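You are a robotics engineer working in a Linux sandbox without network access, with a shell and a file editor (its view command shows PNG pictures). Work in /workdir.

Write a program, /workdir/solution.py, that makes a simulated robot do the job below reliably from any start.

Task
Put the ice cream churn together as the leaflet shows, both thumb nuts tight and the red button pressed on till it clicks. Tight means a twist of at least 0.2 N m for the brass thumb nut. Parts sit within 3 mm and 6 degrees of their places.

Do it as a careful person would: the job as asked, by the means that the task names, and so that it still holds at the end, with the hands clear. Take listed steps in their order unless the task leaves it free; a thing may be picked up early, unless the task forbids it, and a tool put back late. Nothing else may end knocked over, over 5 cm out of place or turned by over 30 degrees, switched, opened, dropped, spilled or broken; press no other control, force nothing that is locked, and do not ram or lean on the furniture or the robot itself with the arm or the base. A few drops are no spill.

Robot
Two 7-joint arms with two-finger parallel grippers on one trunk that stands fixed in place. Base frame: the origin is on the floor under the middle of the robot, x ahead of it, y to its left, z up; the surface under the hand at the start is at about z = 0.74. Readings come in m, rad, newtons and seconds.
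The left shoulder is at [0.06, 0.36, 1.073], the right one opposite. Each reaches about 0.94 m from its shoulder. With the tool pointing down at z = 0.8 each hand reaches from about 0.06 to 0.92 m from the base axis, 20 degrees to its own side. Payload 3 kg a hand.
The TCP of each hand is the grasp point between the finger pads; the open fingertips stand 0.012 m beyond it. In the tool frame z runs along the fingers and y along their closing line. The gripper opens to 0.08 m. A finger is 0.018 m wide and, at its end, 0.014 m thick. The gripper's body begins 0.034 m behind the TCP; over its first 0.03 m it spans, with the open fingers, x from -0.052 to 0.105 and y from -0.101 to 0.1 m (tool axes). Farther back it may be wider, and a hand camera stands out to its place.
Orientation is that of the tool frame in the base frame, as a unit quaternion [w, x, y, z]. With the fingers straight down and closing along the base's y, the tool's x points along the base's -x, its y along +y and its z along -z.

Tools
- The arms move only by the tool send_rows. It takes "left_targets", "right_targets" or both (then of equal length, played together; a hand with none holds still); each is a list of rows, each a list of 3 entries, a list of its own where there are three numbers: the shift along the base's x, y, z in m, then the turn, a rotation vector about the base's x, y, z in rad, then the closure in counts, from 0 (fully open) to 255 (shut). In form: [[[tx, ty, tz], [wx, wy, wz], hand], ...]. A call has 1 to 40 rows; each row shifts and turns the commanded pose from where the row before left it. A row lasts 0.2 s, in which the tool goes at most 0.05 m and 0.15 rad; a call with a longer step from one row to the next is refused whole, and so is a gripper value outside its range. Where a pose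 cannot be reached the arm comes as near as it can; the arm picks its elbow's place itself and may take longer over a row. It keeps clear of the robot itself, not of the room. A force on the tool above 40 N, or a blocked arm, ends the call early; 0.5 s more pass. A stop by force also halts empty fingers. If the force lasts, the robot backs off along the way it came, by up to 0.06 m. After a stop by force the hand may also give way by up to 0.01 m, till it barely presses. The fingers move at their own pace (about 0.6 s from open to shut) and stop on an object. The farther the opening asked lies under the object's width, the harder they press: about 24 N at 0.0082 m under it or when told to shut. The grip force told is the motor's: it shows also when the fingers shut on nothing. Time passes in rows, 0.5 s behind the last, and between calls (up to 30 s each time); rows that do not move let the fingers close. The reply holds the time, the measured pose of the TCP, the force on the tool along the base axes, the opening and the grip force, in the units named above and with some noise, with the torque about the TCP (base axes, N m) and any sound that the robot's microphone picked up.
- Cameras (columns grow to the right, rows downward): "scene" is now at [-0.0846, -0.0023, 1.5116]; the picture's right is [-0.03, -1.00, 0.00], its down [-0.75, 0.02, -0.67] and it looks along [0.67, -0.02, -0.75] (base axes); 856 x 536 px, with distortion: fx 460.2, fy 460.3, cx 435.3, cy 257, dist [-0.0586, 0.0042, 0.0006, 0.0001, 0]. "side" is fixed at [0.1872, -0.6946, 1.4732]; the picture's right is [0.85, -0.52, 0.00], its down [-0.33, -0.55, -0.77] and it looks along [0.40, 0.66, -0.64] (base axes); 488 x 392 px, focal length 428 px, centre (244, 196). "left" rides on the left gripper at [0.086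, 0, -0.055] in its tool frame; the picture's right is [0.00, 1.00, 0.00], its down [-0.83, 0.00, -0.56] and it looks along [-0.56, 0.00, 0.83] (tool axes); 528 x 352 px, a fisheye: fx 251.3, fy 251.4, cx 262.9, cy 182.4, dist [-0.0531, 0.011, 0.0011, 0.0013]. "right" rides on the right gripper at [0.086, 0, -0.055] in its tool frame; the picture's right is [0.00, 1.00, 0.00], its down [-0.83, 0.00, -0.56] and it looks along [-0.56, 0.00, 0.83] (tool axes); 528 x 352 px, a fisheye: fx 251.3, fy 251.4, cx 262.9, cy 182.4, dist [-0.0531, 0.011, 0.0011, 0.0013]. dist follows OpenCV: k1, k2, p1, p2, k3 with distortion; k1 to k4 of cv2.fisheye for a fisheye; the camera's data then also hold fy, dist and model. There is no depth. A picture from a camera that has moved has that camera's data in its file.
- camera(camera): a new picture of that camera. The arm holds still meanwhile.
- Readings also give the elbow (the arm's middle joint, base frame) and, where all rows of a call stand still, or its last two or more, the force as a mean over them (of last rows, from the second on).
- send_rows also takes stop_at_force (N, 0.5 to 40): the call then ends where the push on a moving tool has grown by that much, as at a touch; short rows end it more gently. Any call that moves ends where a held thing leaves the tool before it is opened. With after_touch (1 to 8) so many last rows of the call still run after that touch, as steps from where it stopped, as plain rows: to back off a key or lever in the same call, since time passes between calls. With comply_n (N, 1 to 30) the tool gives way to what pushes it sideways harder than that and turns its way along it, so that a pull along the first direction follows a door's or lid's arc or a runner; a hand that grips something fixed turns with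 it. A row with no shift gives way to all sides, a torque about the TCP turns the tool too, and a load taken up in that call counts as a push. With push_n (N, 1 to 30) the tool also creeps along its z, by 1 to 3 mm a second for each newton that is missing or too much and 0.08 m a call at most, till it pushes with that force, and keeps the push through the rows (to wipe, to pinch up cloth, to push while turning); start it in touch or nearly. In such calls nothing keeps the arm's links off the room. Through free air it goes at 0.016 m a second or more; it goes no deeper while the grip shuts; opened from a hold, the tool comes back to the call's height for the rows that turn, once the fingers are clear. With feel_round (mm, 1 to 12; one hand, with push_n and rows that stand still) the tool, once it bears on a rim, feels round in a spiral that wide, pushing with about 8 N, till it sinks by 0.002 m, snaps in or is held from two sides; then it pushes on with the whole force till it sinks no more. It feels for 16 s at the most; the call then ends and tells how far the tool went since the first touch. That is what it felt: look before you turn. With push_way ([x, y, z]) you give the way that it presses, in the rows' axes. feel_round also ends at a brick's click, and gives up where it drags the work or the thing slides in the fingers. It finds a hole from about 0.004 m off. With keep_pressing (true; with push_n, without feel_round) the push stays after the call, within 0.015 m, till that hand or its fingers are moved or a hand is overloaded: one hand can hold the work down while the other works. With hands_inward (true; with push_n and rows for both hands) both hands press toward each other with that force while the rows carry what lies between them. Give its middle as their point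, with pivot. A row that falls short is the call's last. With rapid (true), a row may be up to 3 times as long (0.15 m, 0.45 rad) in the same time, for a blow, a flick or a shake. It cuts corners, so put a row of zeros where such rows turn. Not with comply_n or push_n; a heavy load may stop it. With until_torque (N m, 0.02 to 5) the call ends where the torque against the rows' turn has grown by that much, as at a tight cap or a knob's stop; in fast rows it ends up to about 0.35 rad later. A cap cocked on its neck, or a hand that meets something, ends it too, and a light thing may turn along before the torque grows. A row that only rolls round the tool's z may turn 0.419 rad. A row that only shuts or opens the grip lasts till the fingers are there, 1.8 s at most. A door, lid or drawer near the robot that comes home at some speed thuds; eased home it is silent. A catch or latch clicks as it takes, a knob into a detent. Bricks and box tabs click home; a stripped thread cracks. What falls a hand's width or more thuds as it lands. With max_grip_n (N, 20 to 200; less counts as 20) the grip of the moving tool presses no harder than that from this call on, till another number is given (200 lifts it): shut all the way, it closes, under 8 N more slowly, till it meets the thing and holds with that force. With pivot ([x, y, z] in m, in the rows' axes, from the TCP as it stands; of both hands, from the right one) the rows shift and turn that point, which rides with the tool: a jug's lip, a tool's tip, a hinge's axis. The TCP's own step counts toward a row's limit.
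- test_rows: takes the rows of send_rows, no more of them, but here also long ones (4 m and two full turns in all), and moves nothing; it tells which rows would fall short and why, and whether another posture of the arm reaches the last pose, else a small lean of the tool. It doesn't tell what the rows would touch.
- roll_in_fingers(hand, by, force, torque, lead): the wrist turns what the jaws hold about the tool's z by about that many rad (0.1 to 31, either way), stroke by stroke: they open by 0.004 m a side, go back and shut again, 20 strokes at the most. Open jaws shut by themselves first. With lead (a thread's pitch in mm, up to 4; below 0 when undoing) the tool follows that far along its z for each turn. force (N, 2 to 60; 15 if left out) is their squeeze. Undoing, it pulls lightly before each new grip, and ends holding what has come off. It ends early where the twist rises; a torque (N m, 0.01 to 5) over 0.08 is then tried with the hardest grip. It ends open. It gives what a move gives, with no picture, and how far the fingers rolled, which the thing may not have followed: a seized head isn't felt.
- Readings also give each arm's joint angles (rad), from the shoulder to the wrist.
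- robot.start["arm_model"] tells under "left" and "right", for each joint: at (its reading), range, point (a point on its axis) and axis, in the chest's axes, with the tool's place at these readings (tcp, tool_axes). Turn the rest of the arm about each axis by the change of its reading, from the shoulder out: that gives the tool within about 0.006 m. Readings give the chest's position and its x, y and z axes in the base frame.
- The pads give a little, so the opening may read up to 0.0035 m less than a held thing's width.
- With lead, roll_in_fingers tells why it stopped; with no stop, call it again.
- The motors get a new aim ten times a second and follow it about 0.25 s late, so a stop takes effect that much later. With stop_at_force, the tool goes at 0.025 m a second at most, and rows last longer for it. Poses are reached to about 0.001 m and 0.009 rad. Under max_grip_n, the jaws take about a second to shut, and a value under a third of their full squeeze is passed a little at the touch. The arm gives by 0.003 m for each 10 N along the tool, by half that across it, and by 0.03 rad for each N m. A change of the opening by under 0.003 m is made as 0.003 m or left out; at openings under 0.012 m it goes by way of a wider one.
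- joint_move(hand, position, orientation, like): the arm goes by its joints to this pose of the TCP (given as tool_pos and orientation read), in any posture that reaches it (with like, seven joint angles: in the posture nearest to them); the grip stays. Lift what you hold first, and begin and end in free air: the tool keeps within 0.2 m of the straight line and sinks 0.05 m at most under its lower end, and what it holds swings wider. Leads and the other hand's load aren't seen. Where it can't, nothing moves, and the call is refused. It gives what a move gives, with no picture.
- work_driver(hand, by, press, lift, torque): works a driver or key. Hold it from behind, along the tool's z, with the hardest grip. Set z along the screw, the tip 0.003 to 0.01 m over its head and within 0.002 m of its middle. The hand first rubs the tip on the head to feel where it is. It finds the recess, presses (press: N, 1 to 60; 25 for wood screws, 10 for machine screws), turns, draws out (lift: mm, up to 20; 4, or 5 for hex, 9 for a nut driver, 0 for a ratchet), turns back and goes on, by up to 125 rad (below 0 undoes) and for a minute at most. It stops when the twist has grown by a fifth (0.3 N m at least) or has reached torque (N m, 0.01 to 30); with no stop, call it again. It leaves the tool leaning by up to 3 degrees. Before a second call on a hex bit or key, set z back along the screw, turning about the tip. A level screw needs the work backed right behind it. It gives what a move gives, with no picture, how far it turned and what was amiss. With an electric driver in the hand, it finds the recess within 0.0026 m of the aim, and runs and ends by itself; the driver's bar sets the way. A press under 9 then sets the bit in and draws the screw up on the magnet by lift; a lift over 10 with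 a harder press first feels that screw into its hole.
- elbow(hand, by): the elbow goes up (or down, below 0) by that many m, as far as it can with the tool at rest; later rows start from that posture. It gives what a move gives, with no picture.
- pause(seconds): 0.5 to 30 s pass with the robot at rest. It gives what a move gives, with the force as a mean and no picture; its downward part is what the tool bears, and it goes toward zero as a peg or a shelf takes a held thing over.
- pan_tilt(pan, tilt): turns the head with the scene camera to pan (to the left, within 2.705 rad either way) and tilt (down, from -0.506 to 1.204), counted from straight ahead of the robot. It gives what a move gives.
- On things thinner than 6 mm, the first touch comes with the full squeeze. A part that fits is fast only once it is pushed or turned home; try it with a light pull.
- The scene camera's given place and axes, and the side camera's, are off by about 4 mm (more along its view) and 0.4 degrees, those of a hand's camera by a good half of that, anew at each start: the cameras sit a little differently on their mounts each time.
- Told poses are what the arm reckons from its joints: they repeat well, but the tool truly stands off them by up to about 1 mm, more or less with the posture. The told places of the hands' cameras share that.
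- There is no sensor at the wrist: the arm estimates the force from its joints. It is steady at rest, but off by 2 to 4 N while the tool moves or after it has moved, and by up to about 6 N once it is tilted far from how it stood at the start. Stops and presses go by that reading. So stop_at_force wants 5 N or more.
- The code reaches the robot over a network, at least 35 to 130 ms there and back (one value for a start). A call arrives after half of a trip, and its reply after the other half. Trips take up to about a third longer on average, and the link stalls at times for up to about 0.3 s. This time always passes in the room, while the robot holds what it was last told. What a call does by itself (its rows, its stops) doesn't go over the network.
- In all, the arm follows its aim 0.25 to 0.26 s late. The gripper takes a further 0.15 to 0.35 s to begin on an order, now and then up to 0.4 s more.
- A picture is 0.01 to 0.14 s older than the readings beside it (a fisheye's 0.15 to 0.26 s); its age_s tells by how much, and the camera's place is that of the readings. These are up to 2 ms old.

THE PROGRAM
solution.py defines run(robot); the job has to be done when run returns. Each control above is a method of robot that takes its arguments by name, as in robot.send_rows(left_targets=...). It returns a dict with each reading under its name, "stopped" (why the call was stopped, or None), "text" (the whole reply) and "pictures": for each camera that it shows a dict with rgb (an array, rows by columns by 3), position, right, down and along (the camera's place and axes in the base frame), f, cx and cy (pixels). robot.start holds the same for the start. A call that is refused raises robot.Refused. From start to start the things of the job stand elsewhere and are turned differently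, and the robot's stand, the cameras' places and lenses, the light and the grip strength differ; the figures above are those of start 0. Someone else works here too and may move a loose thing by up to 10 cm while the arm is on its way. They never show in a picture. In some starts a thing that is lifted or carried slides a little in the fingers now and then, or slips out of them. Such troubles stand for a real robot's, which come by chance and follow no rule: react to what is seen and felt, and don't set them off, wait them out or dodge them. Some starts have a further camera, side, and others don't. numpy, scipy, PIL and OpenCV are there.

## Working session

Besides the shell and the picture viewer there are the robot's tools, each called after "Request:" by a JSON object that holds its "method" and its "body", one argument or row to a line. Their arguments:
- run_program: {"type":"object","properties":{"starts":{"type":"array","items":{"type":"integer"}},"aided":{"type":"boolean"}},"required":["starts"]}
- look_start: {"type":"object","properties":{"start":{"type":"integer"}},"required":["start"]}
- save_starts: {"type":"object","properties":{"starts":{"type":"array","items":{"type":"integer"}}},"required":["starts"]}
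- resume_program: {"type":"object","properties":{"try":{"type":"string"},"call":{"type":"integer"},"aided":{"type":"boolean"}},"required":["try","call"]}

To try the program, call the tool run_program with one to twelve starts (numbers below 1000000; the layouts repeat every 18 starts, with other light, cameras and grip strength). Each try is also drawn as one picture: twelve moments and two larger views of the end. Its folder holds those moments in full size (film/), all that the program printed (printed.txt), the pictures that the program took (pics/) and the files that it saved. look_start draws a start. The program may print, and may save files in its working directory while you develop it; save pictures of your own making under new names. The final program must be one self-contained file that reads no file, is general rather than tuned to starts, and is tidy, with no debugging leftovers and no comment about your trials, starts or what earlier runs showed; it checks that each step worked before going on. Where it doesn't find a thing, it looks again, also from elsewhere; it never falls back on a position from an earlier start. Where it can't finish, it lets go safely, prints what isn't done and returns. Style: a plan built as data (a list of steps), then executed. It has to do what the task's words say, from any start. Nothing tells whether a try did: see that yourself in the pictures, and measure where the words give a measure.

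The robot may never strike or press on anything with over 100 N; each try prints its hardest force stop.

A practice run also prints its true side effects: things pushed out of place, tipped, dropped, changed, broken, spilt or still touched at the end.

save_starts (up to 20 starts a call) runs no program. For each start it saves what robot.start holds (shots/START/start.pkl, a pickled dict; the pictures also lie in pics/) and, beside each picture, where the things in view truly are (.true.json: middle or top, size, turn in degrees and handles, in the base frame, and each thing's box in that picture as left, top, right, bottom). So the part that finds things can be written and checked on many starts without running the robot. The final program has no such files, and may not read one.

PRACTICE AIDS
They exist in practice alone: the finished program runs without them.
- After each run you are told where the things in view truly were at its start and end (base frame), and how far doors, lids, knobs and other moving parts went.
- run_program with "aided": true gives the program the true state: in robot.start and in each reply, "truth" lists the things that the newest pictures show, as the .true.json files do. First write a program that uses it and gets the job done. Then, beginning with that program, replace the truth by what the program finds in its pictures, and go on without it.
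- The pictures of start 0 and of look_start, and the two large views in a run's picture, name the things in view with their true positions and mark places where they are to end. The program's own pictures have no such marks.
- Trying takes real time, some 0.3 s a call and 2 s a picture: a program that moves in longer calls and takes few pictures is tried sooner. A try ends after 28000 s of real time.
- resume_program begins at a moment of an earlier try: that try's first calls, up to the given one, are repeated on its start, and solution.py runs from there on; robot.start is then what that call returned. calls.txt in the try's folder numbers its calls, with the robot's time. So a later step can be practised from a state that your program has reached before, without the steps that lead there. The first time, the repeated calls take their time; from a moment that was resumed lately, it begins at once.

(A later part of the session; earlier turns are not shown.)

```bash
        if quality < kind.sure + 0.15 and not self.spot(view, thing, near, 0.04, quality) and quality < kind.sure:
            if not self.spot(view, thing, near, 0.14):
                self.place(thing, None)
                thing.missed.append(before[:3, 3])
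                raise Mishap(f"the {thing.name} is not where it was")
        return apart(thing.frame, before)

    def glance_around(self, view, thing):
        """Brings the places of a thing's neighbours up to date, as far as the picture shows them."""
        for part in self.loose():
            if part is not thing and apart(part.middle, thing.middle) < 0.25:
                if outline(view, part.kind.shape, part.frame, self.bodies(part), 100).seen > 0.7:
                    any(self.spot(view, part, part.middle, within, part.kind.sure + 0.1) for within in (0.03, 0.12))

    def look_at(self, point, height=0.25, turn=0.0):
        """Takes a picture from the handiest hand, held over a point and turned by about so much. Gives both."""
        def effort(choice):
            arm, tool = choice
            turned = abs(arm.lean_and_yaw(tool)[1] - arm.lean_and_yaw(arm.aim)[1])
            return arm.strain(tool) + 30 * apart(tool, point) + apart(tool, arm.aim) + 0.3 * abs(turned - turn)

        arm, tool = min(((arm, arm.drawn_in(pose((*point[:2], TABLE_Z + height), rot(z=yaw) @ DOWN), 0.012))
                         for arm in self.arms for yaw in arm.lean_and_yaw(arm.aim)[1] + np.radians(ANY_TURN)), key=effort)
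        self.travel(arm, at_height(tool, self.headroom(arm, [tool], 0.02)[0]))
        return arm, arm.look()

    def inspect(self, thing):
        _, view = self.look_at(thing.middle)
        self.refine(view, thing)
        self.glance_around(view, thing)

    # -- moving among the things

    def park(self, arm):
        if np.linalg.norm((arm.tool - arm.home)[:3, 3]) > 0.02:
            arm.follow(self.route(arm, arm.home), 0.048)
            arm.straighten()

    def make_way_for(self, arm):
        self.park(self.arms[arm is self.arms[0]])

    def travel(self, arm, goal):
        self.make_way_for(arm)
        arm.follow(self.route(arm, goal), 0.025 if arm.thing else 0.048)
        if not arm.thing:
            arm.open(FULLY_OPEN)

    def headroom(self, arm, path, margin):
        """For each pose, the least height from which the hand and its load are clear of everything."""
        points = self.cloud(arm.thing)
        obstacles, opening = cKDTree(points), arm.width if arm.thing else FULLY_OPEN
        load = apply(arm.hold, arm.thing.kind.shape.cloud[::2]) if arm.thing else np.zeros((1, 3))

        def clear(tool):
            carried = apply(tool, load)
            return min(hand_over_table(tool, opening), carried[:, 2].min() - TABLE_Z) >= margin and \
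                obstacles.query(carried, distance_upper_bound=margin)[0].min() >= margin and \
                arm.clearance(tool, opening, points) >= margin

        lifts = np.arange(0, 0.4, 0.008)
        return np.array([tool[2, 3] + next((lift for lift in lifts if clear(shifted(tool, lift * UP))), lifts[-1])
                         for tool in path])

    def route(self, arm, goal):
        """Straight up, across and down. A load goes no higher than it has to."""
        path = [arm.aim, *arm.between(arm.aim, goal, 0.015 if arm.thing else 0.04, 0.13)]
        if arm.thing:
            path = [at_height(tool, min(arm.aim[2, 3], goal[2, 3])) for tool in path]
        elif apart(arm.aim, goal) > 0.05:
            path = [at_height(tool, max(tool[2, 3], CRUISE_Z)) for tool in path]
        heights = np.pad(self.headroom(arm, path, 0.012 if arm.thing else 0.02), 1, "edge")
        heights = np.max([heights[:-2], heights[1:-1], heights[2:]], axis=0)
        heights = np.minimum(np.maximum.accumulate(heights), np.maximum.accumulate(heights[::-1])[::-1])
        return [*map(at_height, path, heights), goal]

    # -- choosing a grasp

    @staticmethod
    def awkwardness(arm, tool, opening, points, margin=5 * MM):
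        """The cost of bringing the hand down to a pose; infinite if it would touch something."""
        over = backed_off(tool)
        cost = max(arm.strain(tool), arm.strain(at_height(over, max(tool[2, 3] + 0.1, CRUISE_Z))))
        if cost == np.inf or hand_over_table(tool, opening) < MM:
            return np.inf
        room = FAR
        for frame in (tool, over, shifted(over, 0.03 * UP), shifted(over, 0.06 * UP)):
            room = min(room, arm.clearance(frame, opening, points))
            if room < margin:
                return np.inf
        return cost + 2 * (1 - room / FAR) ** 2

    def takings(self, thing, grasps, margin=5 * MM):
        """The (arm, grasp) pairs by which a thing can be taken where it lies."""
        points = self.cloud(thing)
        return ((arm, grasp) for grasp in grasps for arm in self.arms
                if self.awkwardness(arm, thing.frame @ grasp.frame, grasp.gape, points, margin) < np.inf)

    def transfers(self, thing, start, goals, takings, gap=24 * MM, margin=8 * MM):
        """All ways for one hand to bring a thing from start to one of the goals, the easiest first."""
        points, costs, found = self.cloud(thing), {}, []
        for arm, grasp in takings:
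            taking = self.awkwardness(arm, start @ grasp.frame, grasp.gape, points)
            for goal in goals if taking < np.inf else ():
                tool = goal @ grasp.frame
                key = arm, *np.round(tool, 3).ravel()
                if key not in costs:
                    costs[key] = self.awkwardness(arm, tool, grasp.width + gap, points, margin)
                if costs[key] < np.inf:
                    turn = arm.lean_and_yaw(tool)[1] - arm.lean_and_yaw(start @ grasp.frame)[1]
                    found.append(Transfer(taking + costs[key] + 0.1 * abs(turn), arm, grasp, goal))
        return sorted(found, key=lambda transfer: transfer.cost)

    def first_reachable(self, thing, transfers):
        for transfer in transfers[:3] + transfers[3::len(transfers) // 8 + 1]:
            self.make_way_for(transfer.arm)
            ends = [frame @ transfer.grasp.frame for frame in (thing.frame, transfer.goal)]
            over = [shifted(tool, 0.1 * UP) for tool in ends]
            if transfer.arm.can_follow([over[0], ends[0], *over, ends[1]]):
                return transfer
        return None

    def in_reach(self, frame, spare):
        return {arm for arm in self.arms if arm.forearm(pose((*frame[:2, 3], CRUISE_Z + 0.05), DOWN))[1] > spare}

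    # -- taking and letting go

    def take(self, thing, arm, grasp):
        hover = shifted(backed_off(thing.frame @ grasp.frame), 0.015 * UP)
        hover = at_height(hover, self.headroom(arm, [hover], 0.02)[0])
        self.travel(arm, hover)
        view = arm.look()
        moved = self.refine(view, thing)
        self.glance_around(view, thing)
        tool = thing.frame @ grasp.frame
        if moved > 0.03 or np.linalg.norm(rotvec(inv(tool) @ hover)) > 0.6 or \
                self.awkwardness(arm, tool, grasp.gape, self.cloud(thing), 2 * MM) == np.inf:
            raise Mishap(f"the {thing.name} does not lie as it did")
        arm.open(grasp.gape)
        arm.follow([at_height(backed_off(tool), hover[2, 3]), backed_off(tool)], 0.02)
        if self.refine(arm.look(), thing) > 5 * MM:
            raise Mishap(f"the {thing.name} has moved")
        arm.settle(thing.frame @ grasp.frame, 0.8 * MM)
        arm.open(0)
        arm.thing, arm.hold, arm.width = thing, inv(arm.tool) @ thing.frame, grasp.width
        arm.send(arm.still(1))
        arm.hold = inv(arm.tool) @ self.measure(arm.look(), thing, slack_of((3, 3, 0.1), (0.1, 0.1, 5)))[0]

    def measure(self, view, thing, slack, axes=None, reaches=(6, 4, 2.5, 1.5)):
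        frame, quality = fit(view, thing.kind.shape, thing.frame, self.bodies(thing), slack, axes, reaches)
        return untwisted(frame, thing.frame, thing.kind.period), quality

    def check_hold(self, arm, view):
        """Measures how the thing sits in the fingers. That it has slid is believed only where it clearly shows."""
        thing, tool = arm.thing, arm.tool
        thing.frame = tool @ arm.hold
        firm, quality = self.measure(view, thing, slack_of((1, 0.3, 0.1), (0.2, 0.2, 2)), tool)
        slid, evidence = self.measure(view, thing, slack_of((4, 0.5, 4), (1, 8, 5)), tool, (16, 10, 6, 4, 2.5, 1.5))
        thing.frame = slid if evidence > quality + 0.05 else firm
        arm.hold = inv(tool) @ thing.frame

    def let_go(self, arm, gap=24 * MM):
        thing, arm.thing = arm.thing, None
        self.place(thing, arm.tool @ arm.hold)
        arm.open(arm.width + gap)

    def free_places(self, thing, towards):
        """For each spot of the table with room for a thing, its upright poses there; the handiest spot first."""
        grid = np.mgrid[0.3:0.85:0.025, -0.5:0.55:0.025].reshape(2, -1).T
        grid = grid[self.on_table(grid)]
        points = self.cloud(thing)
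        footprints = cKDTree(points[:, :2])
        room = footprints.query(grid)[0]
        elbow_room = cKDTree(points[points[:, 2] > TABLE_Z + 0.04, :2]).query(grid)[0]
        way = np.linalg.norm(grid - thing.frame[:2, 3], axis=1) + np.linalg.norm(grid - towards[:2], axis=1)
        order = np.argsort(way + 4 * np.maximum(0.08 - room, 0) + 3 * np.maximum(0.14 - elbow_room, 0))
        for spot in grid[order][room[order] > 0.05]:
            places = [pose((*spot, TABLE_Z), rot(z=yaw_of(thing.frame) + k * np.pi / 4)) for k in range(8)]
            places = [p for p in places if footprints.query(apply(p, thing.kind.shape.cloud)[:, :2])[0].min() > 0.025]
            if places:
                yield places

    def set_down(self, arm, goal):
        """Stands the thing in the fingers on the table."""
        thing = arm.thing
        self.travel(arm, shifted(goal, 0.015 * UP) @ inv(arm.hold))
        self.check_hold(arm, arm.look())
        tool = goal @ inv(arm.hold)
        tool = shifted(tool, max(2 * MM - hand_over_table(tool, FULLY_OPEN), 0) * UP)
        arm.follow([shifted(tool, 5 * MM * UP)], 0.01)
        arm.lower(tool[2, 3] - MM)
        self.let_go(arm)
        self.place(thing, goal)
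        arm.follow([backed_off(arm.aim)], 0.015)

    def move(self, thing, transfers):
        """Takes a thing to another place on the table by one of these ways. Tells whether any was in reach."""
        transfer = self.first_reachable(thing, transfers)
        if transfer:
            self.take(thing, transfer.arm, transfer.grasp)
            self.set_down(transfer.arm, transfer.goal)
        return bool(transfer)

    def put_back(self, arm):
        """Stands what the fingers hold on a free place of the table."""
        thing, points = arm.thing, self.cloud(arm.thing)
        thing.frame = arm.tool @ arm.hold
        for place in itertools.chain.from_iterable(self.free_places(thing, arm.shoulder)):
            if self.awkwardness(arm, shifted(place, 0.01 * UP) @ inv(arm.hold), FULLY_OPEN, points) < np.inf:
                return self.set_down(arm, place)
        raise Mishap(f"there is no room to put the {thing.name} down")

    def upend(self, thing):
        """Tips a fallen part by about a quarter turn towards upright. Tells whether there was a way."""
        wanted = 0 if tilt_of(thing.frame) < 2 else np.pi / 2
        tips = [(arm, grasp, rot(*angle * (thing.frame @ grasp.frame)[:3, 1]) @ thing.frame[:3, :3])
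                for arm, grasp in self.takings(thing, thing.kind.grasps(range(-165, 181, 15)))
                for angle in np.radians((-90, -75, 75, 90)) if abs((thing.frame @ grasp.frame)[2, 1]) < 0.15]
        for places in itertools.islice(self.free_places(thing, thing.middle), 0, 30, 5):
            transfers = []
            for arm, grasp, turn in tips:
                if abs(tilt_of(turn) - wanted) < 0.29:
                    goals = [thing.kind.shape.grounded(place @ pose(rotation=turn)) for place in places]
                    transfers += self.transfers(thing, thing.frame, goals, [(arm, grasp)])
            if self.move(thing, sorted(transfers, key=lambda transfer: transfer.cost)):
                self.inspect(thing)
                return True
        return False

E
cat > src/f_job.py <<'E'

# ---------------------------------------------------------------- the job

THREAD_LEAD = 1.0 * MM / (2 * np.pi)  # per radian
TIGHT = 0.2    # N m
PRESS = 28.0   # N
STROKE = 2.2   # how far the wrist is wound to either side (rad)


@dataclass
class Step:
    part: str
    onto: str            # the part that guides it
    seat: tuple          # where it ends, in the pail's frame (mm)
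    entry: float         # the height at which it begins to engage (mm)
    rest: float          # the height down to which the fingers bring it (mm)
    turns: tuple = ANY_TURN  # its possible turns in the pail's frame (degrees)
    spins: tuple = None  # the grasps that suit, if not all
    gap: float = 12      # by how much the fingers open to let it go (mm)
    wiggle: float = 0    # the turn to try where it does not go on at once (degrees)
    fasten: object = None
    thing: Thing = None  # the part that this step has put on
    turned: float = 0    # how far that has been screwed down (rad)

    def seats(self, pail):
        return [pail @ pose(np.r_[self.seat[:2], self.rest] * MM, rot(z=np.radians(turn))) for turn in self.turns]

    def holds(self, seat):
        """Whether a part at this pose in the pail's frame sits in its place, fastened or not."""
        highest = self.rest if self.fasten else self.seat[2]
        return apart(seat, np.array(self.seat) * MM) < 3 * MM and tilt_of(seat) < np.radians(5) and \
            self.seat[2] - 3 < seat[2, 3] / MM < highest + 3


class Job(Bench):
    # -- getting a part into a hand that reaches its seat

    def get_ready(self):
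        """Finds everything, and measures the pail from near by."""
        self.find([self.pail, *self.parts])
        self.inspect(self.pail)

    def workable(self, frame, spare):
        """Whether, with the pail at this pose, the hands would reach all of it and the parts beside it."""
        if not all(self.in_reach(frame @ pose((x * MM, 0, 0)), spare) for x in (STUD_X, -STUD_X, 0)):
            return False
        before = self.pail.frame
        self.place(self.pail, frame)
        free = all(any(self.takings(part, part.kind.grasps(LEANS), spare / 2)) for part in self.loose()
                   if apart(part.middle, frame) < 0.2 and not part.fallen)
        self.place(self.pail, before)
        return free

    def make_room(self):
        """Slides the pail by an ear, but only where that is needed and helps, and no farther than it takes."""
        pail, start, obstacles = self.pail, self.pail.frame, cKDTree(self.cloud(self.pail))
        if self.workable(start, 0.012):
            return
        moves = np.mgrid[-0.12:0.031:0.015, -0.09:0.091:0.015, -0.9:0.91:0.45].reshape(3, -1).T
        for move in sorted(moves, key=lambda m: np.linalg.norm(m * (1, 1, 0.1))):
            path = [pose(start[:3, 3] + (x, y, 0), rot(z=turn) @ start[:3, :3])
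                    for x, y, turn in np.linspace(move / 12, move, 12)]
            if not self.on_table(path[-1][:2, 3]) or not self.workable(path[-1], 0.024) or \
                    any(obstacles.query(apply(frame, PAIL.cloud[::5]))[0].min() < 0.012 for frame in path[::-3]):
                continue
            transfer = self.first_reachable(
                pail, self.transfers(pail, start, path[-1:], self.takings(pail, pail.kind.grasps()), margin=5 * MM))
            if transfer:
                arm = transfer.arm
                self.take(pail, arm, transfer.grasp)
                try:
                    arm.follow([at_height(frame @ transfer.grasp.frame, arm.aim[2, 3]) for frame in path], 0.01)
                finally:
                    if arm.thing:
                        self.let_go(arm)
                return self.inspect(pail)

    def direct(self, step, thing, start):
        takings = itertools.product(self.arms, thing.kind.grasps(spins=step.spins, grips=1))
        return self.transfers(thing, start, step.seats(self.pail.frame), takings, step.gap * MM, 0.3 * MM)

    def relay(self, step, thing):
        """Sets a part down where a hand that reaches its seat can take it. Tells whether there was a way."""
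        takings, seat = list(self.takings(thing, thing.kind.grasps(LEANS))), step.seats(self.pail.frame)[0]
        hands = {arm for arm, _ in takings}, self.in_reach(seat, 0.008)
        spots = (places for places in self.free_places(thing, seat[:3, 3])
                 if all(arms & self.in_reach(places[0], 0.03) for arms in hands))
        for places in itertools.islice(spots, 0, 24, 3):
            transfers = self.transfers(thing, thing.frame, places, takings)
            best = {id(transfer.goal): transfer for transfer in reversed(transfers)}.values()
            onward = [(t, self.direct(step, thing, t.goal)) for t in (best if thing.kind.period > 1 else transfers[:1])]
            ranked = sorted(((t.cost + then[0].cost, t) for t, then in onward if then), key=lambda pair: pair[0])
            if self.move(thing, [transfer for _, transfer in ranked]):
                return True
        return False

    def fetch(self, step):
        """Takes the step's part; gives the arm and the part's goal in the pail's frame."""
        loose = [thing for thing in self.named(step.part) if thing.seat is None]
        self.find([self.pail, *loose])
        seat = step.seats(self.pail.frame)[0][:3, 3]
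        opposite = 2 * self.pail.frame[:3, 3] - seat
        thing = min(loose, key=lambda t: apart(t.frame, seat) - apart(t.frame, opposite))
        for _ in range(5):
            self.make_room()
            transfer = self.first_reachable(thing, self.direct(step, thing, thing.frame))
            if transfer:
                self.take(thing, transfer.arm, transfer.grasp)
                return transfer.arm, inv(self.pail.frame) @ transfer.goal
            if not (self.upend(thing) if tilt_of(thing.frame) > 1 else self.relay(step, thing)):
                break
        self.inspect(thing)
        raise Mishap(f"no hand can bring the {thing.name} to the pail")

    # -- putting it on

    def check_churn(self, view, guide):
        """Measures the pail and the part on it that guides the next one; gives by how much the pail has moved."""
        moved = self.refine(view, self.pail)
        self.place(self.pail, PAIL.grounded(self.measure(view, self.pail, slack_of((2, 2, 0.3), (0, 0, 2)))[0]))
        if guide is not self.pail:
            frame, quality = self.measure(view, guide, slack_of((1.5, 1.5, 0.1), (0, 0, 3)))
            if quality > 0.45:
                self.place(guide, frame)
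        return moved

    def tool_for(self, step, arm, goal, height):
        """The pose of the tool that holds the part upright at a height (mm), in line with its guide."""
        guide = self.named(step.onto)[0]
        if guide is not self.pail:
            keyed = wrap(yaw_of(guide.seat), guide.kind.period) if step.wiggle else 0
            goal = pose(guide.seat[:3, 3], rot(z=keyed)) @ goal
        return self.pail.frame @ at_height(goal, height * MM) @ inv(arm.hold)

    def sight(self, step, arm):
        """Measures the part in the fingers and the churn in one picture; gives by how much the pail has moved."""
        view = arm.look()
        self.check_hold(arm, view)
        return self.check_churn(view, self.named(step.onto)[0])

    def insert(self, step, arm, goal):
        """Lowers the part to its place. Where it bears too soon, it is lifted a little, sighted anew and tried again."""
        spots = [(0, 0), (0, 0), *ring(0.9, 0, 6)[[0, 3, 1, 4, 2, 5]], *ring(1.8, 0, 8)]
        nearby = [pose((*np.multiply(spot, MM), 0)) for spot in spots]
        for k, turn in enumerate((1, -1, 2, -2, 3, -3) if step.wiggle else ()):
            nearby.insert(2 + 2 * k, pose(rotation=rot(z=np.radians(turn * step.wiggle))))
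        level, tries = step.entry, list(nearby)
        while tries:
            aside = goal @ tries.pop(0)
            if self.sight(step, arm) > 4 * MM:
                raise Mishap("the pail has moved")
            home = self.tool_for(step, arm, aside, step.rest)
            if arm.clearance(home, arm.width, self.cloud(arm.thing)) <= 0:
                raise Mishap(f"the {step.part} has slid too far in the fingers")
            arm.settle(self.tool_for(step, arm, aside, level + 2.5), lever=arm.thing.kind.shape.radius * bool(step.wiggle))
            lands = step.rest == step.seat[2] or step.fasten
            left = (arm.lower(home[2, 3] - 2 * MM * bool(lands)) - home[2, 3]) / MM
            if left < 2.5:
                return
            if step.rest + left < level - 3:
                level, tries = step.rest + left, nearby[1:]
            arm.follow([shifted(arm.aim, 4 * MM * UP)])
        raise Mishap(f"the {step.part} does not go on")

    def put_on(self, step):
        arm, goal = self.fetch(step)
        for _ in range(3):
            self.travel(arm, self.tool_for(step, arm, goal, step.entry + 14))
            if self.sight(step, arm) < 4 * MM:
                break
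        arm.follow([self.tool_for(step, arm, goal, step.entry + height) for height in (14, 5)], 0.01)
        self.insert(step, arm, goal)
        thing = arm.thing
        self.let_go(arm, step.gap * MM)
        step.thing, thing.seat = thing, upright(inv(self.pail.frame) @ thing.frame)
        self.place(thing, self.pail.frame @ at_height(thing.seat, (step.rest if step.fasten else step.seat[2]) * MM))
        arm.follow([backed_off(arm.aim)], 0.015)

    def confirm(self, step):
        """Checks that the step's part sits in its place, if need be from another side. Gives the arm over it."""
        thing = step.thing
        for turn in (0, 1.6):
            arm, view = self.look_at(thing.frame[:3, 3], max(step.entry, 150) * MM + 0.035, turn)
            self.check_churn(view, self.pail)
            frame, quality = self.measure(view, thing, slack_of((1.5, 1.5, 1.5), (0.5, 0.5, 10)))
            if quality > 0.5 and step.holds(inv(self.pail.frame) @ frame):
                self.place(thing, upright(frame if step.fasten else at_height(frame, thing.frame[2, 3])))
                return arm
        raise Astray(thing, "does not sit in its place")

    # -- fastening

    def screw_down(self, step, arm):
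        """Runs a nut down its stud in long strokes, then nudges it on till the wrist has twice felt it tight."""
        nut, grasp = step.thing, step.thing.kind.grasps()[0]
        thread, tight = (step.rest - step.seat[2]) * MM / THREAD_LEAD, 0
        arm.width = grasp.width
        arm.open(arm.width + step.gap * MM)
        while tight < 2:
            left = thread - step.turned
            if left < -10:
                step.turned = thread
                raise Mishap("the nut does not get tight")
            self.place(nut, at_height(nut.frame, TABLE_Z + step.seat[2] * MM + max(left, 0) * THREAD_LEAD))
            stroke = np.clip(left - 1, 0.2, 2 * STROKE)
            place = apply(nut.frame, grasp.frame[:3, 3])
            if arm.wound - stroke < -STROKE - 0.1 or arm.tool[2, 3] > place[2] + 0.01:
                arm.roll(STROKE - arm.wound, 0.4)
                arm.settle(pose(place, arm.aim[:3, :3]), 0.7 * MM, 0)
            arm.open(0)
            if not arm.grips():
                arm.open(arm.width + step.gap * MM)
                raise Astray(nut, "is not on its stud")
            turn = arm.roll(-stroke, np.clip(stroke / 5, 0.04, 0.28), THREAD_LEAD * (left > 0), until_torque=0.35)
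            step.turned -= turn
            self.place(nut, nut.frame @ pose(rotation=rot(z=turn)))
            loaded = arm.read("torque")[2]
            arm.open(arm.width + step.gap * MM)
            tight += loaded - arm.read("torque")[2] >= TIGHT
        arm.follow([backed_off(arm.aim)], 0.015)

    def click_on(self, step, arm):
        """Presses the button home with the shut fingertips."""
        top = apply(step.thing.frame, (0, 0, BUTTON.corners[:, 2].max() + FINGERTIP))
        arm.open(0)
        arm.settle(pose(top + 5 * MM * UP, arm.aim[:3, :3]), lever=0)
        arm.lower(top[2] - 0.018, PRESS, MM)
        clicked = arm.heard("click")
        arm.follow([backed_off(arm.aim)], 0.015)
        return clicked

    # -- one step of the plan

    def do(self, step):
        if step.thing is None:
            self.put_on(step)
        self.find([self.pail])
        arm = self.confirm(step)
        if step.fasten:
            step.fasten(self, step, arm)
            self.confirm(step)
            if step.thing.seat[2, 3] > (step.seat[2] + 2) * MM:
                raise Mishap(f"the {step.part} is not all the way down")

    def trace(self, step, thing):
        """Finds out where a part has got to: into its place after all, onto the table or onto the churn."""
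        near = np.append(thing.middle[:2], TABLE_Z)
        step.thing = thing.frame = thing.seat = None
        thing.fallen = True
        _, view = self.look_at(near, 0.28)
        if apart(near, self.pail.frame) < 0.15:
            self.refine(view, self.pail)
            for height in (step.seat[2], step.rest, step.entry):
                seat = at_height(step.seats(self.pail.frame)[0], TABLE_Z + height * MM)
                if self.spot(view, thing, seat[:3, 3], 0.04, rests=[(seat, thing.kind.period)]):
                    if step.holds(inv(self.pail.frame) @ thing.frame):
                        step.thing, thing.seat = thing, inv(self.pail.frame) @ thing.frame
                    return
        step.turned = 0
        self.spot(view, thing, near, 0.25)

    def recover(self, step, mishap):
        for arm in self.arms:
            if arm.thing:
                self.put_back(arm)
        if isinstance(mishap, Astray) and mishap.thing is not self.pail:
            self.trace(step, mishap.thing)

    def attempt(self, step, tries=10):
        """Does a step, recovering from what goes wrong on the way. Tells whether it is done."""
        last = None
        for _ in range(tries):
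            try:
                self.recover(step, last)
                if not self.riders(self.pail):
                    self.get_ready()
                self.do(step)
                return True
            except (Mishap, self.robot.Refused) as mishap:
                print(f"{step.part}: {mishap}")
                last = mishap
        return False

    def withdraw(self):
        """Puts down what is still held and takes the hands clear."""
        for arm in sorted(self.arms, key=lambda arm: arm.thing is None):
            try:
                if arm.thing:
                    self.put_back(arm)
                self.park(arm)
            except (Mishap, self.robot.Refused) as mishap:
                print(mishap)


def make_plan():
    nut = dict(part="nut", onto="pail", entry=150, rest=140, gap=10, fasten=Job.screw_down)
    return [
        Step("can", "pail", (0, 0, 12), entry=24, rest=12, gap=6),
        Step("paddle", "can", (0, 0, 16), entry=100, rest=16, turns=(0, 90, 180, 270), gap=20),
        Step("lid", "paddle", (0, 0, 93.5), entry=179, rest=124),
        Step("bridge", "pail", (0, 0, 126), entry=179, rest=126, turns=(0, 180), spins=(90, 270), wiggle=0.6),
        Step(seat=(STUD_X, 0, 134), **nut),
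        Step(seat=(-STUD_X, 0, 134), **nut),
        Step("crank", "paddle", (0, 0, 152), entry=179, rest=152, turns=(90, 270), spins=(0,), wiggle=5),
        Step("button", "paddle", (0, 0, 168), entry=179, rest=172.5, fasten=Job.click_on),
    ]


def run(robot):
    job, plan = Job(robot), make_plan()
    undone = list(itertools.dropwhile(job.attempt, plan))
    job.withdraw()
    print("Not done: " + ", ".join(step.part for step in undone) if undone else "The churn is put together.")
E
cat > /tmp/e.py <<'E'
exec(open('/workdir/dev/ed.py').read())
sub('d_arm',"FULLY_OPEN = 0.08\n","FULLY_OPEN = 0.08\nFINGERTIP = 0.012  # beyond the TCP\n")
D='/workdir/dev/debug.py'
cut(D,"_fit = fit","_fits = open",'''_fit = fit
def fit(view, shape, frame, others, slack, axes=None, reaches=(6, 4, 2.5, 1.5), riders=()):
    F, q = _fit(view, shape, frame, others, slack, axes, reaches, riders)
    who = _sys._getframe(2).f_code.co_name
    if who not in ('detect', '<listcomp>'):
        A = np.eye(3) if axes is None else axes[:3, :3].T; piv = frame[:3, 3] if axes is None else axes[:3, 3]
        L(f"    fit {who} {_SN.get(id(shape))} q={q:.2f} {_ps(F)} d={(A@(apply(F@inv(frame),piv)-piv)*1e3).round(1)} r={(A@np.degrees(rotvec(F@inv(frame)))).round(1)}")
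        if who == 'confirm': L('PRINT SEATED', _SN.get(id(shape)), (inv(_R.job.pail.frame) @ F)[:3, 3] * 1000, round(q, 2))
        v = view; _pk.dump((_R.n, who, _SN.get(id(shape)), frame, F, q, v.frame, [(_SN.get(id(a)), b) for a, b in [*others, *((s, F @ T) for s, T in riders)]], [b for a, b in v.screens], slack, axes), _fits); _fits.flush()
    return F, q
_open = Arm.open
def _o(s, opening):
    before, shut = s.read('torque')[2], s.closure == 255
    _open(s, opening)
    f = _sys._getframe(1)
    if shut and opening and f.f_code.co_name == 'screw_down': L('PRINT TWIST', round(f.f_locals['thread'] - f.f_locals['step'].turned, 1), round(before - s.read('torque')[2], 2))
Arm.open = _o
''')
sub(D,"for q, F in r[:3]","for F, q in r[:2]")
sub(D,"'<genexpr>')]","'<genexpr>','do','attempt')]")
sub('/workdir/dev/sm.py',"set_down>rise","set_down>lower"); sub('/workdir/dev/sm.py',"slide_pail \\{","make_room \\{")
E
python3 /tmp/e.py; dev/build.sh debug; python3 -m pyflakes solution.py 2>/dev/null | head; python3 dev/t_scene.py 015 009
```

```text
1582 solution.py
0 pai 84/24 lea 89/74 car 59/0 lid 76/0 bri 99/22 can 76/53 pad 88/56 cra 95/32 nut 98/0 nut 96/18 but 100/100 11s
1 pai 86/21 lea 80/67 car 61/0 lid 100/4 bri 97/29 can 88/68 pad 84/47 cra- 0/48 nut 98/0 nut 100/42 but 98/100 9s
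2 pai 82/25 lea!!34 70/71 car 59/0 lid 91/0 bri 97/27 can 87/51 pad 70/55 cra 97/38 nut 100/0 nut 100/0 but 100/85 10s
3 pai 89/25 lea 93/67 car 50/0 lid 98/0 bri 96/28 can 88/64 pad 88/43 cra 90/54 nut 100/19 nut- 100/19 but 100/88 9s
4 pai 73/0 lea!!37 0/92 car 62/0 lid 81/0 bri 96/25 can 82/68 pad 89/49 cra 90/58 nut 100/0 nut 100/42 but 96/97 9s
5 pai 83/21 lea 83/69 car 61/0 lid 83/4 bri 98/28 can 85/57 pad 77/35 cra 96/38 nut 100/60 nut 100/60 but 98/100 11s
6 pai 86/32 lea 89/0 car 49/0 lid 81/0 bri 97/36 can 78/63 pad 84/43 cra 93/41 nut 95/0 nut 95/35 but 96/100 9s
7 pai 84/29 lea 83/0 car 46/0 lid!!530 85/100 bri 96/32 can 86/64 pad 85/57 cra- 0/51 nut 90/10 nut- 90/10 but 100/100 9s
8 pai 85/27 lea!!46 0/87 car 61/0 lid 99/32 bri 96/27 can 86/63 pad 87/66 cra 99/36 nut 100/0 nut 100/0 but 100/100 9s
10 pai 86/16 lea 80/0 car 49/0 lid 77/3 bri 99/15 can 82/60 pad 89/64 cra 80/70 nut 95/0 nut 97/0 but 100/96 9s
11 pai 78/19 lea 74/0 car 56/0 lid 86/10 bri 93/26 can 81/56 pad 94/62 cra 94/39 nut 92/45 nut- 90/45 but 98/92 10s
12 pai 84/31 lea 87/74 car 61/0 lid 95/0 bri 97/28 can 86/62 pad 87/46 cra 87/49 nut 98/21 nut 97/21 but 96/92 9s
13 pai 80/30 lea 88/77 car 67/0 lid 83/0 bri 91/29 can 90/50 pad 91/51 cra 95/39 nut 100/65 nut 100/65 but 100/100 9s
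14 pai 81/35 lea 82/67 car 56/0 lid 99/19 bri 95/28 can 95/58 pad- 0/60 cra 98/32 nut 100/55 nut 97/55 but 96/100 10s
15 pai 73/31 lea 79/0 car 49/0 lid 91/0 bri 98/28 can 87/53 pad 91/71 cra 92/37 nut 98/78 nut 91/78 but 96/93 10s
16 pai 91/18 lea 87/0 car 62/0 lid 84/3 bri 98/24 can 91/75 pad 83/58 cra 87/42 nut 98/0 nut- 98/0 but 100/100 10s
17 pai 83/24 lea 78/0 car 48/0 lid 78/0 bri 100/24 can 85/56 pad 87/52 cra 94/37 nut 100/33 nut- 100/33 but 98/97 12s
```

```bash
cd /workdir; ls; ls src dev runs | head -150; wc -l src/*
```

```text
dev
pics
runs
shots
solution.py
src
start0
view
dev:
P20.pkl
base.py
build.sh
crop.py
debug.py
ed.py
fake.py
hue.py
lg.py
lib.py
m_all.py
m_pail.py
m_par.py
mont.py
ov.py
sm.py
st.py
t_det.py
t_scene.py
tile.py
tr.py
tw.py
vis0.py
x_nut.py
x_rep.py
x_views.py

runs:
002_start0
003_start0
004_start0
004_start1
004_start2
004_start9
005_start0
005_start20
007_start1
007_start2
008_start2
009_start1
009_start10
009_start11
009_start14
009_start15
009_start2
009_start3
009_start4
009_start5
009_start6
009_start7
009_start8
010_start1
011_start1
012_start1
013_start1
014_start1
015_start0
015_start1
015_start12
015_start13
015_start14
015_start16
015_start17
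015_start2
015_start3
015_start4
015_start5
015_start7
016_start0
016_start17
016_start2

src:
a_geometry.py
b_parts.py
b_parts2.py
c_vision.py
d_arm.py
e_bench.py
f_job.py
  198 src/a_geometry.py
   79 src/b_parts.py
   66 src/b_parts2.py
  234 src/c_vision.py
  235 src/d_arm.py
  368 src/e_bench.py
  313 src/f_job.py
 1493 total
```

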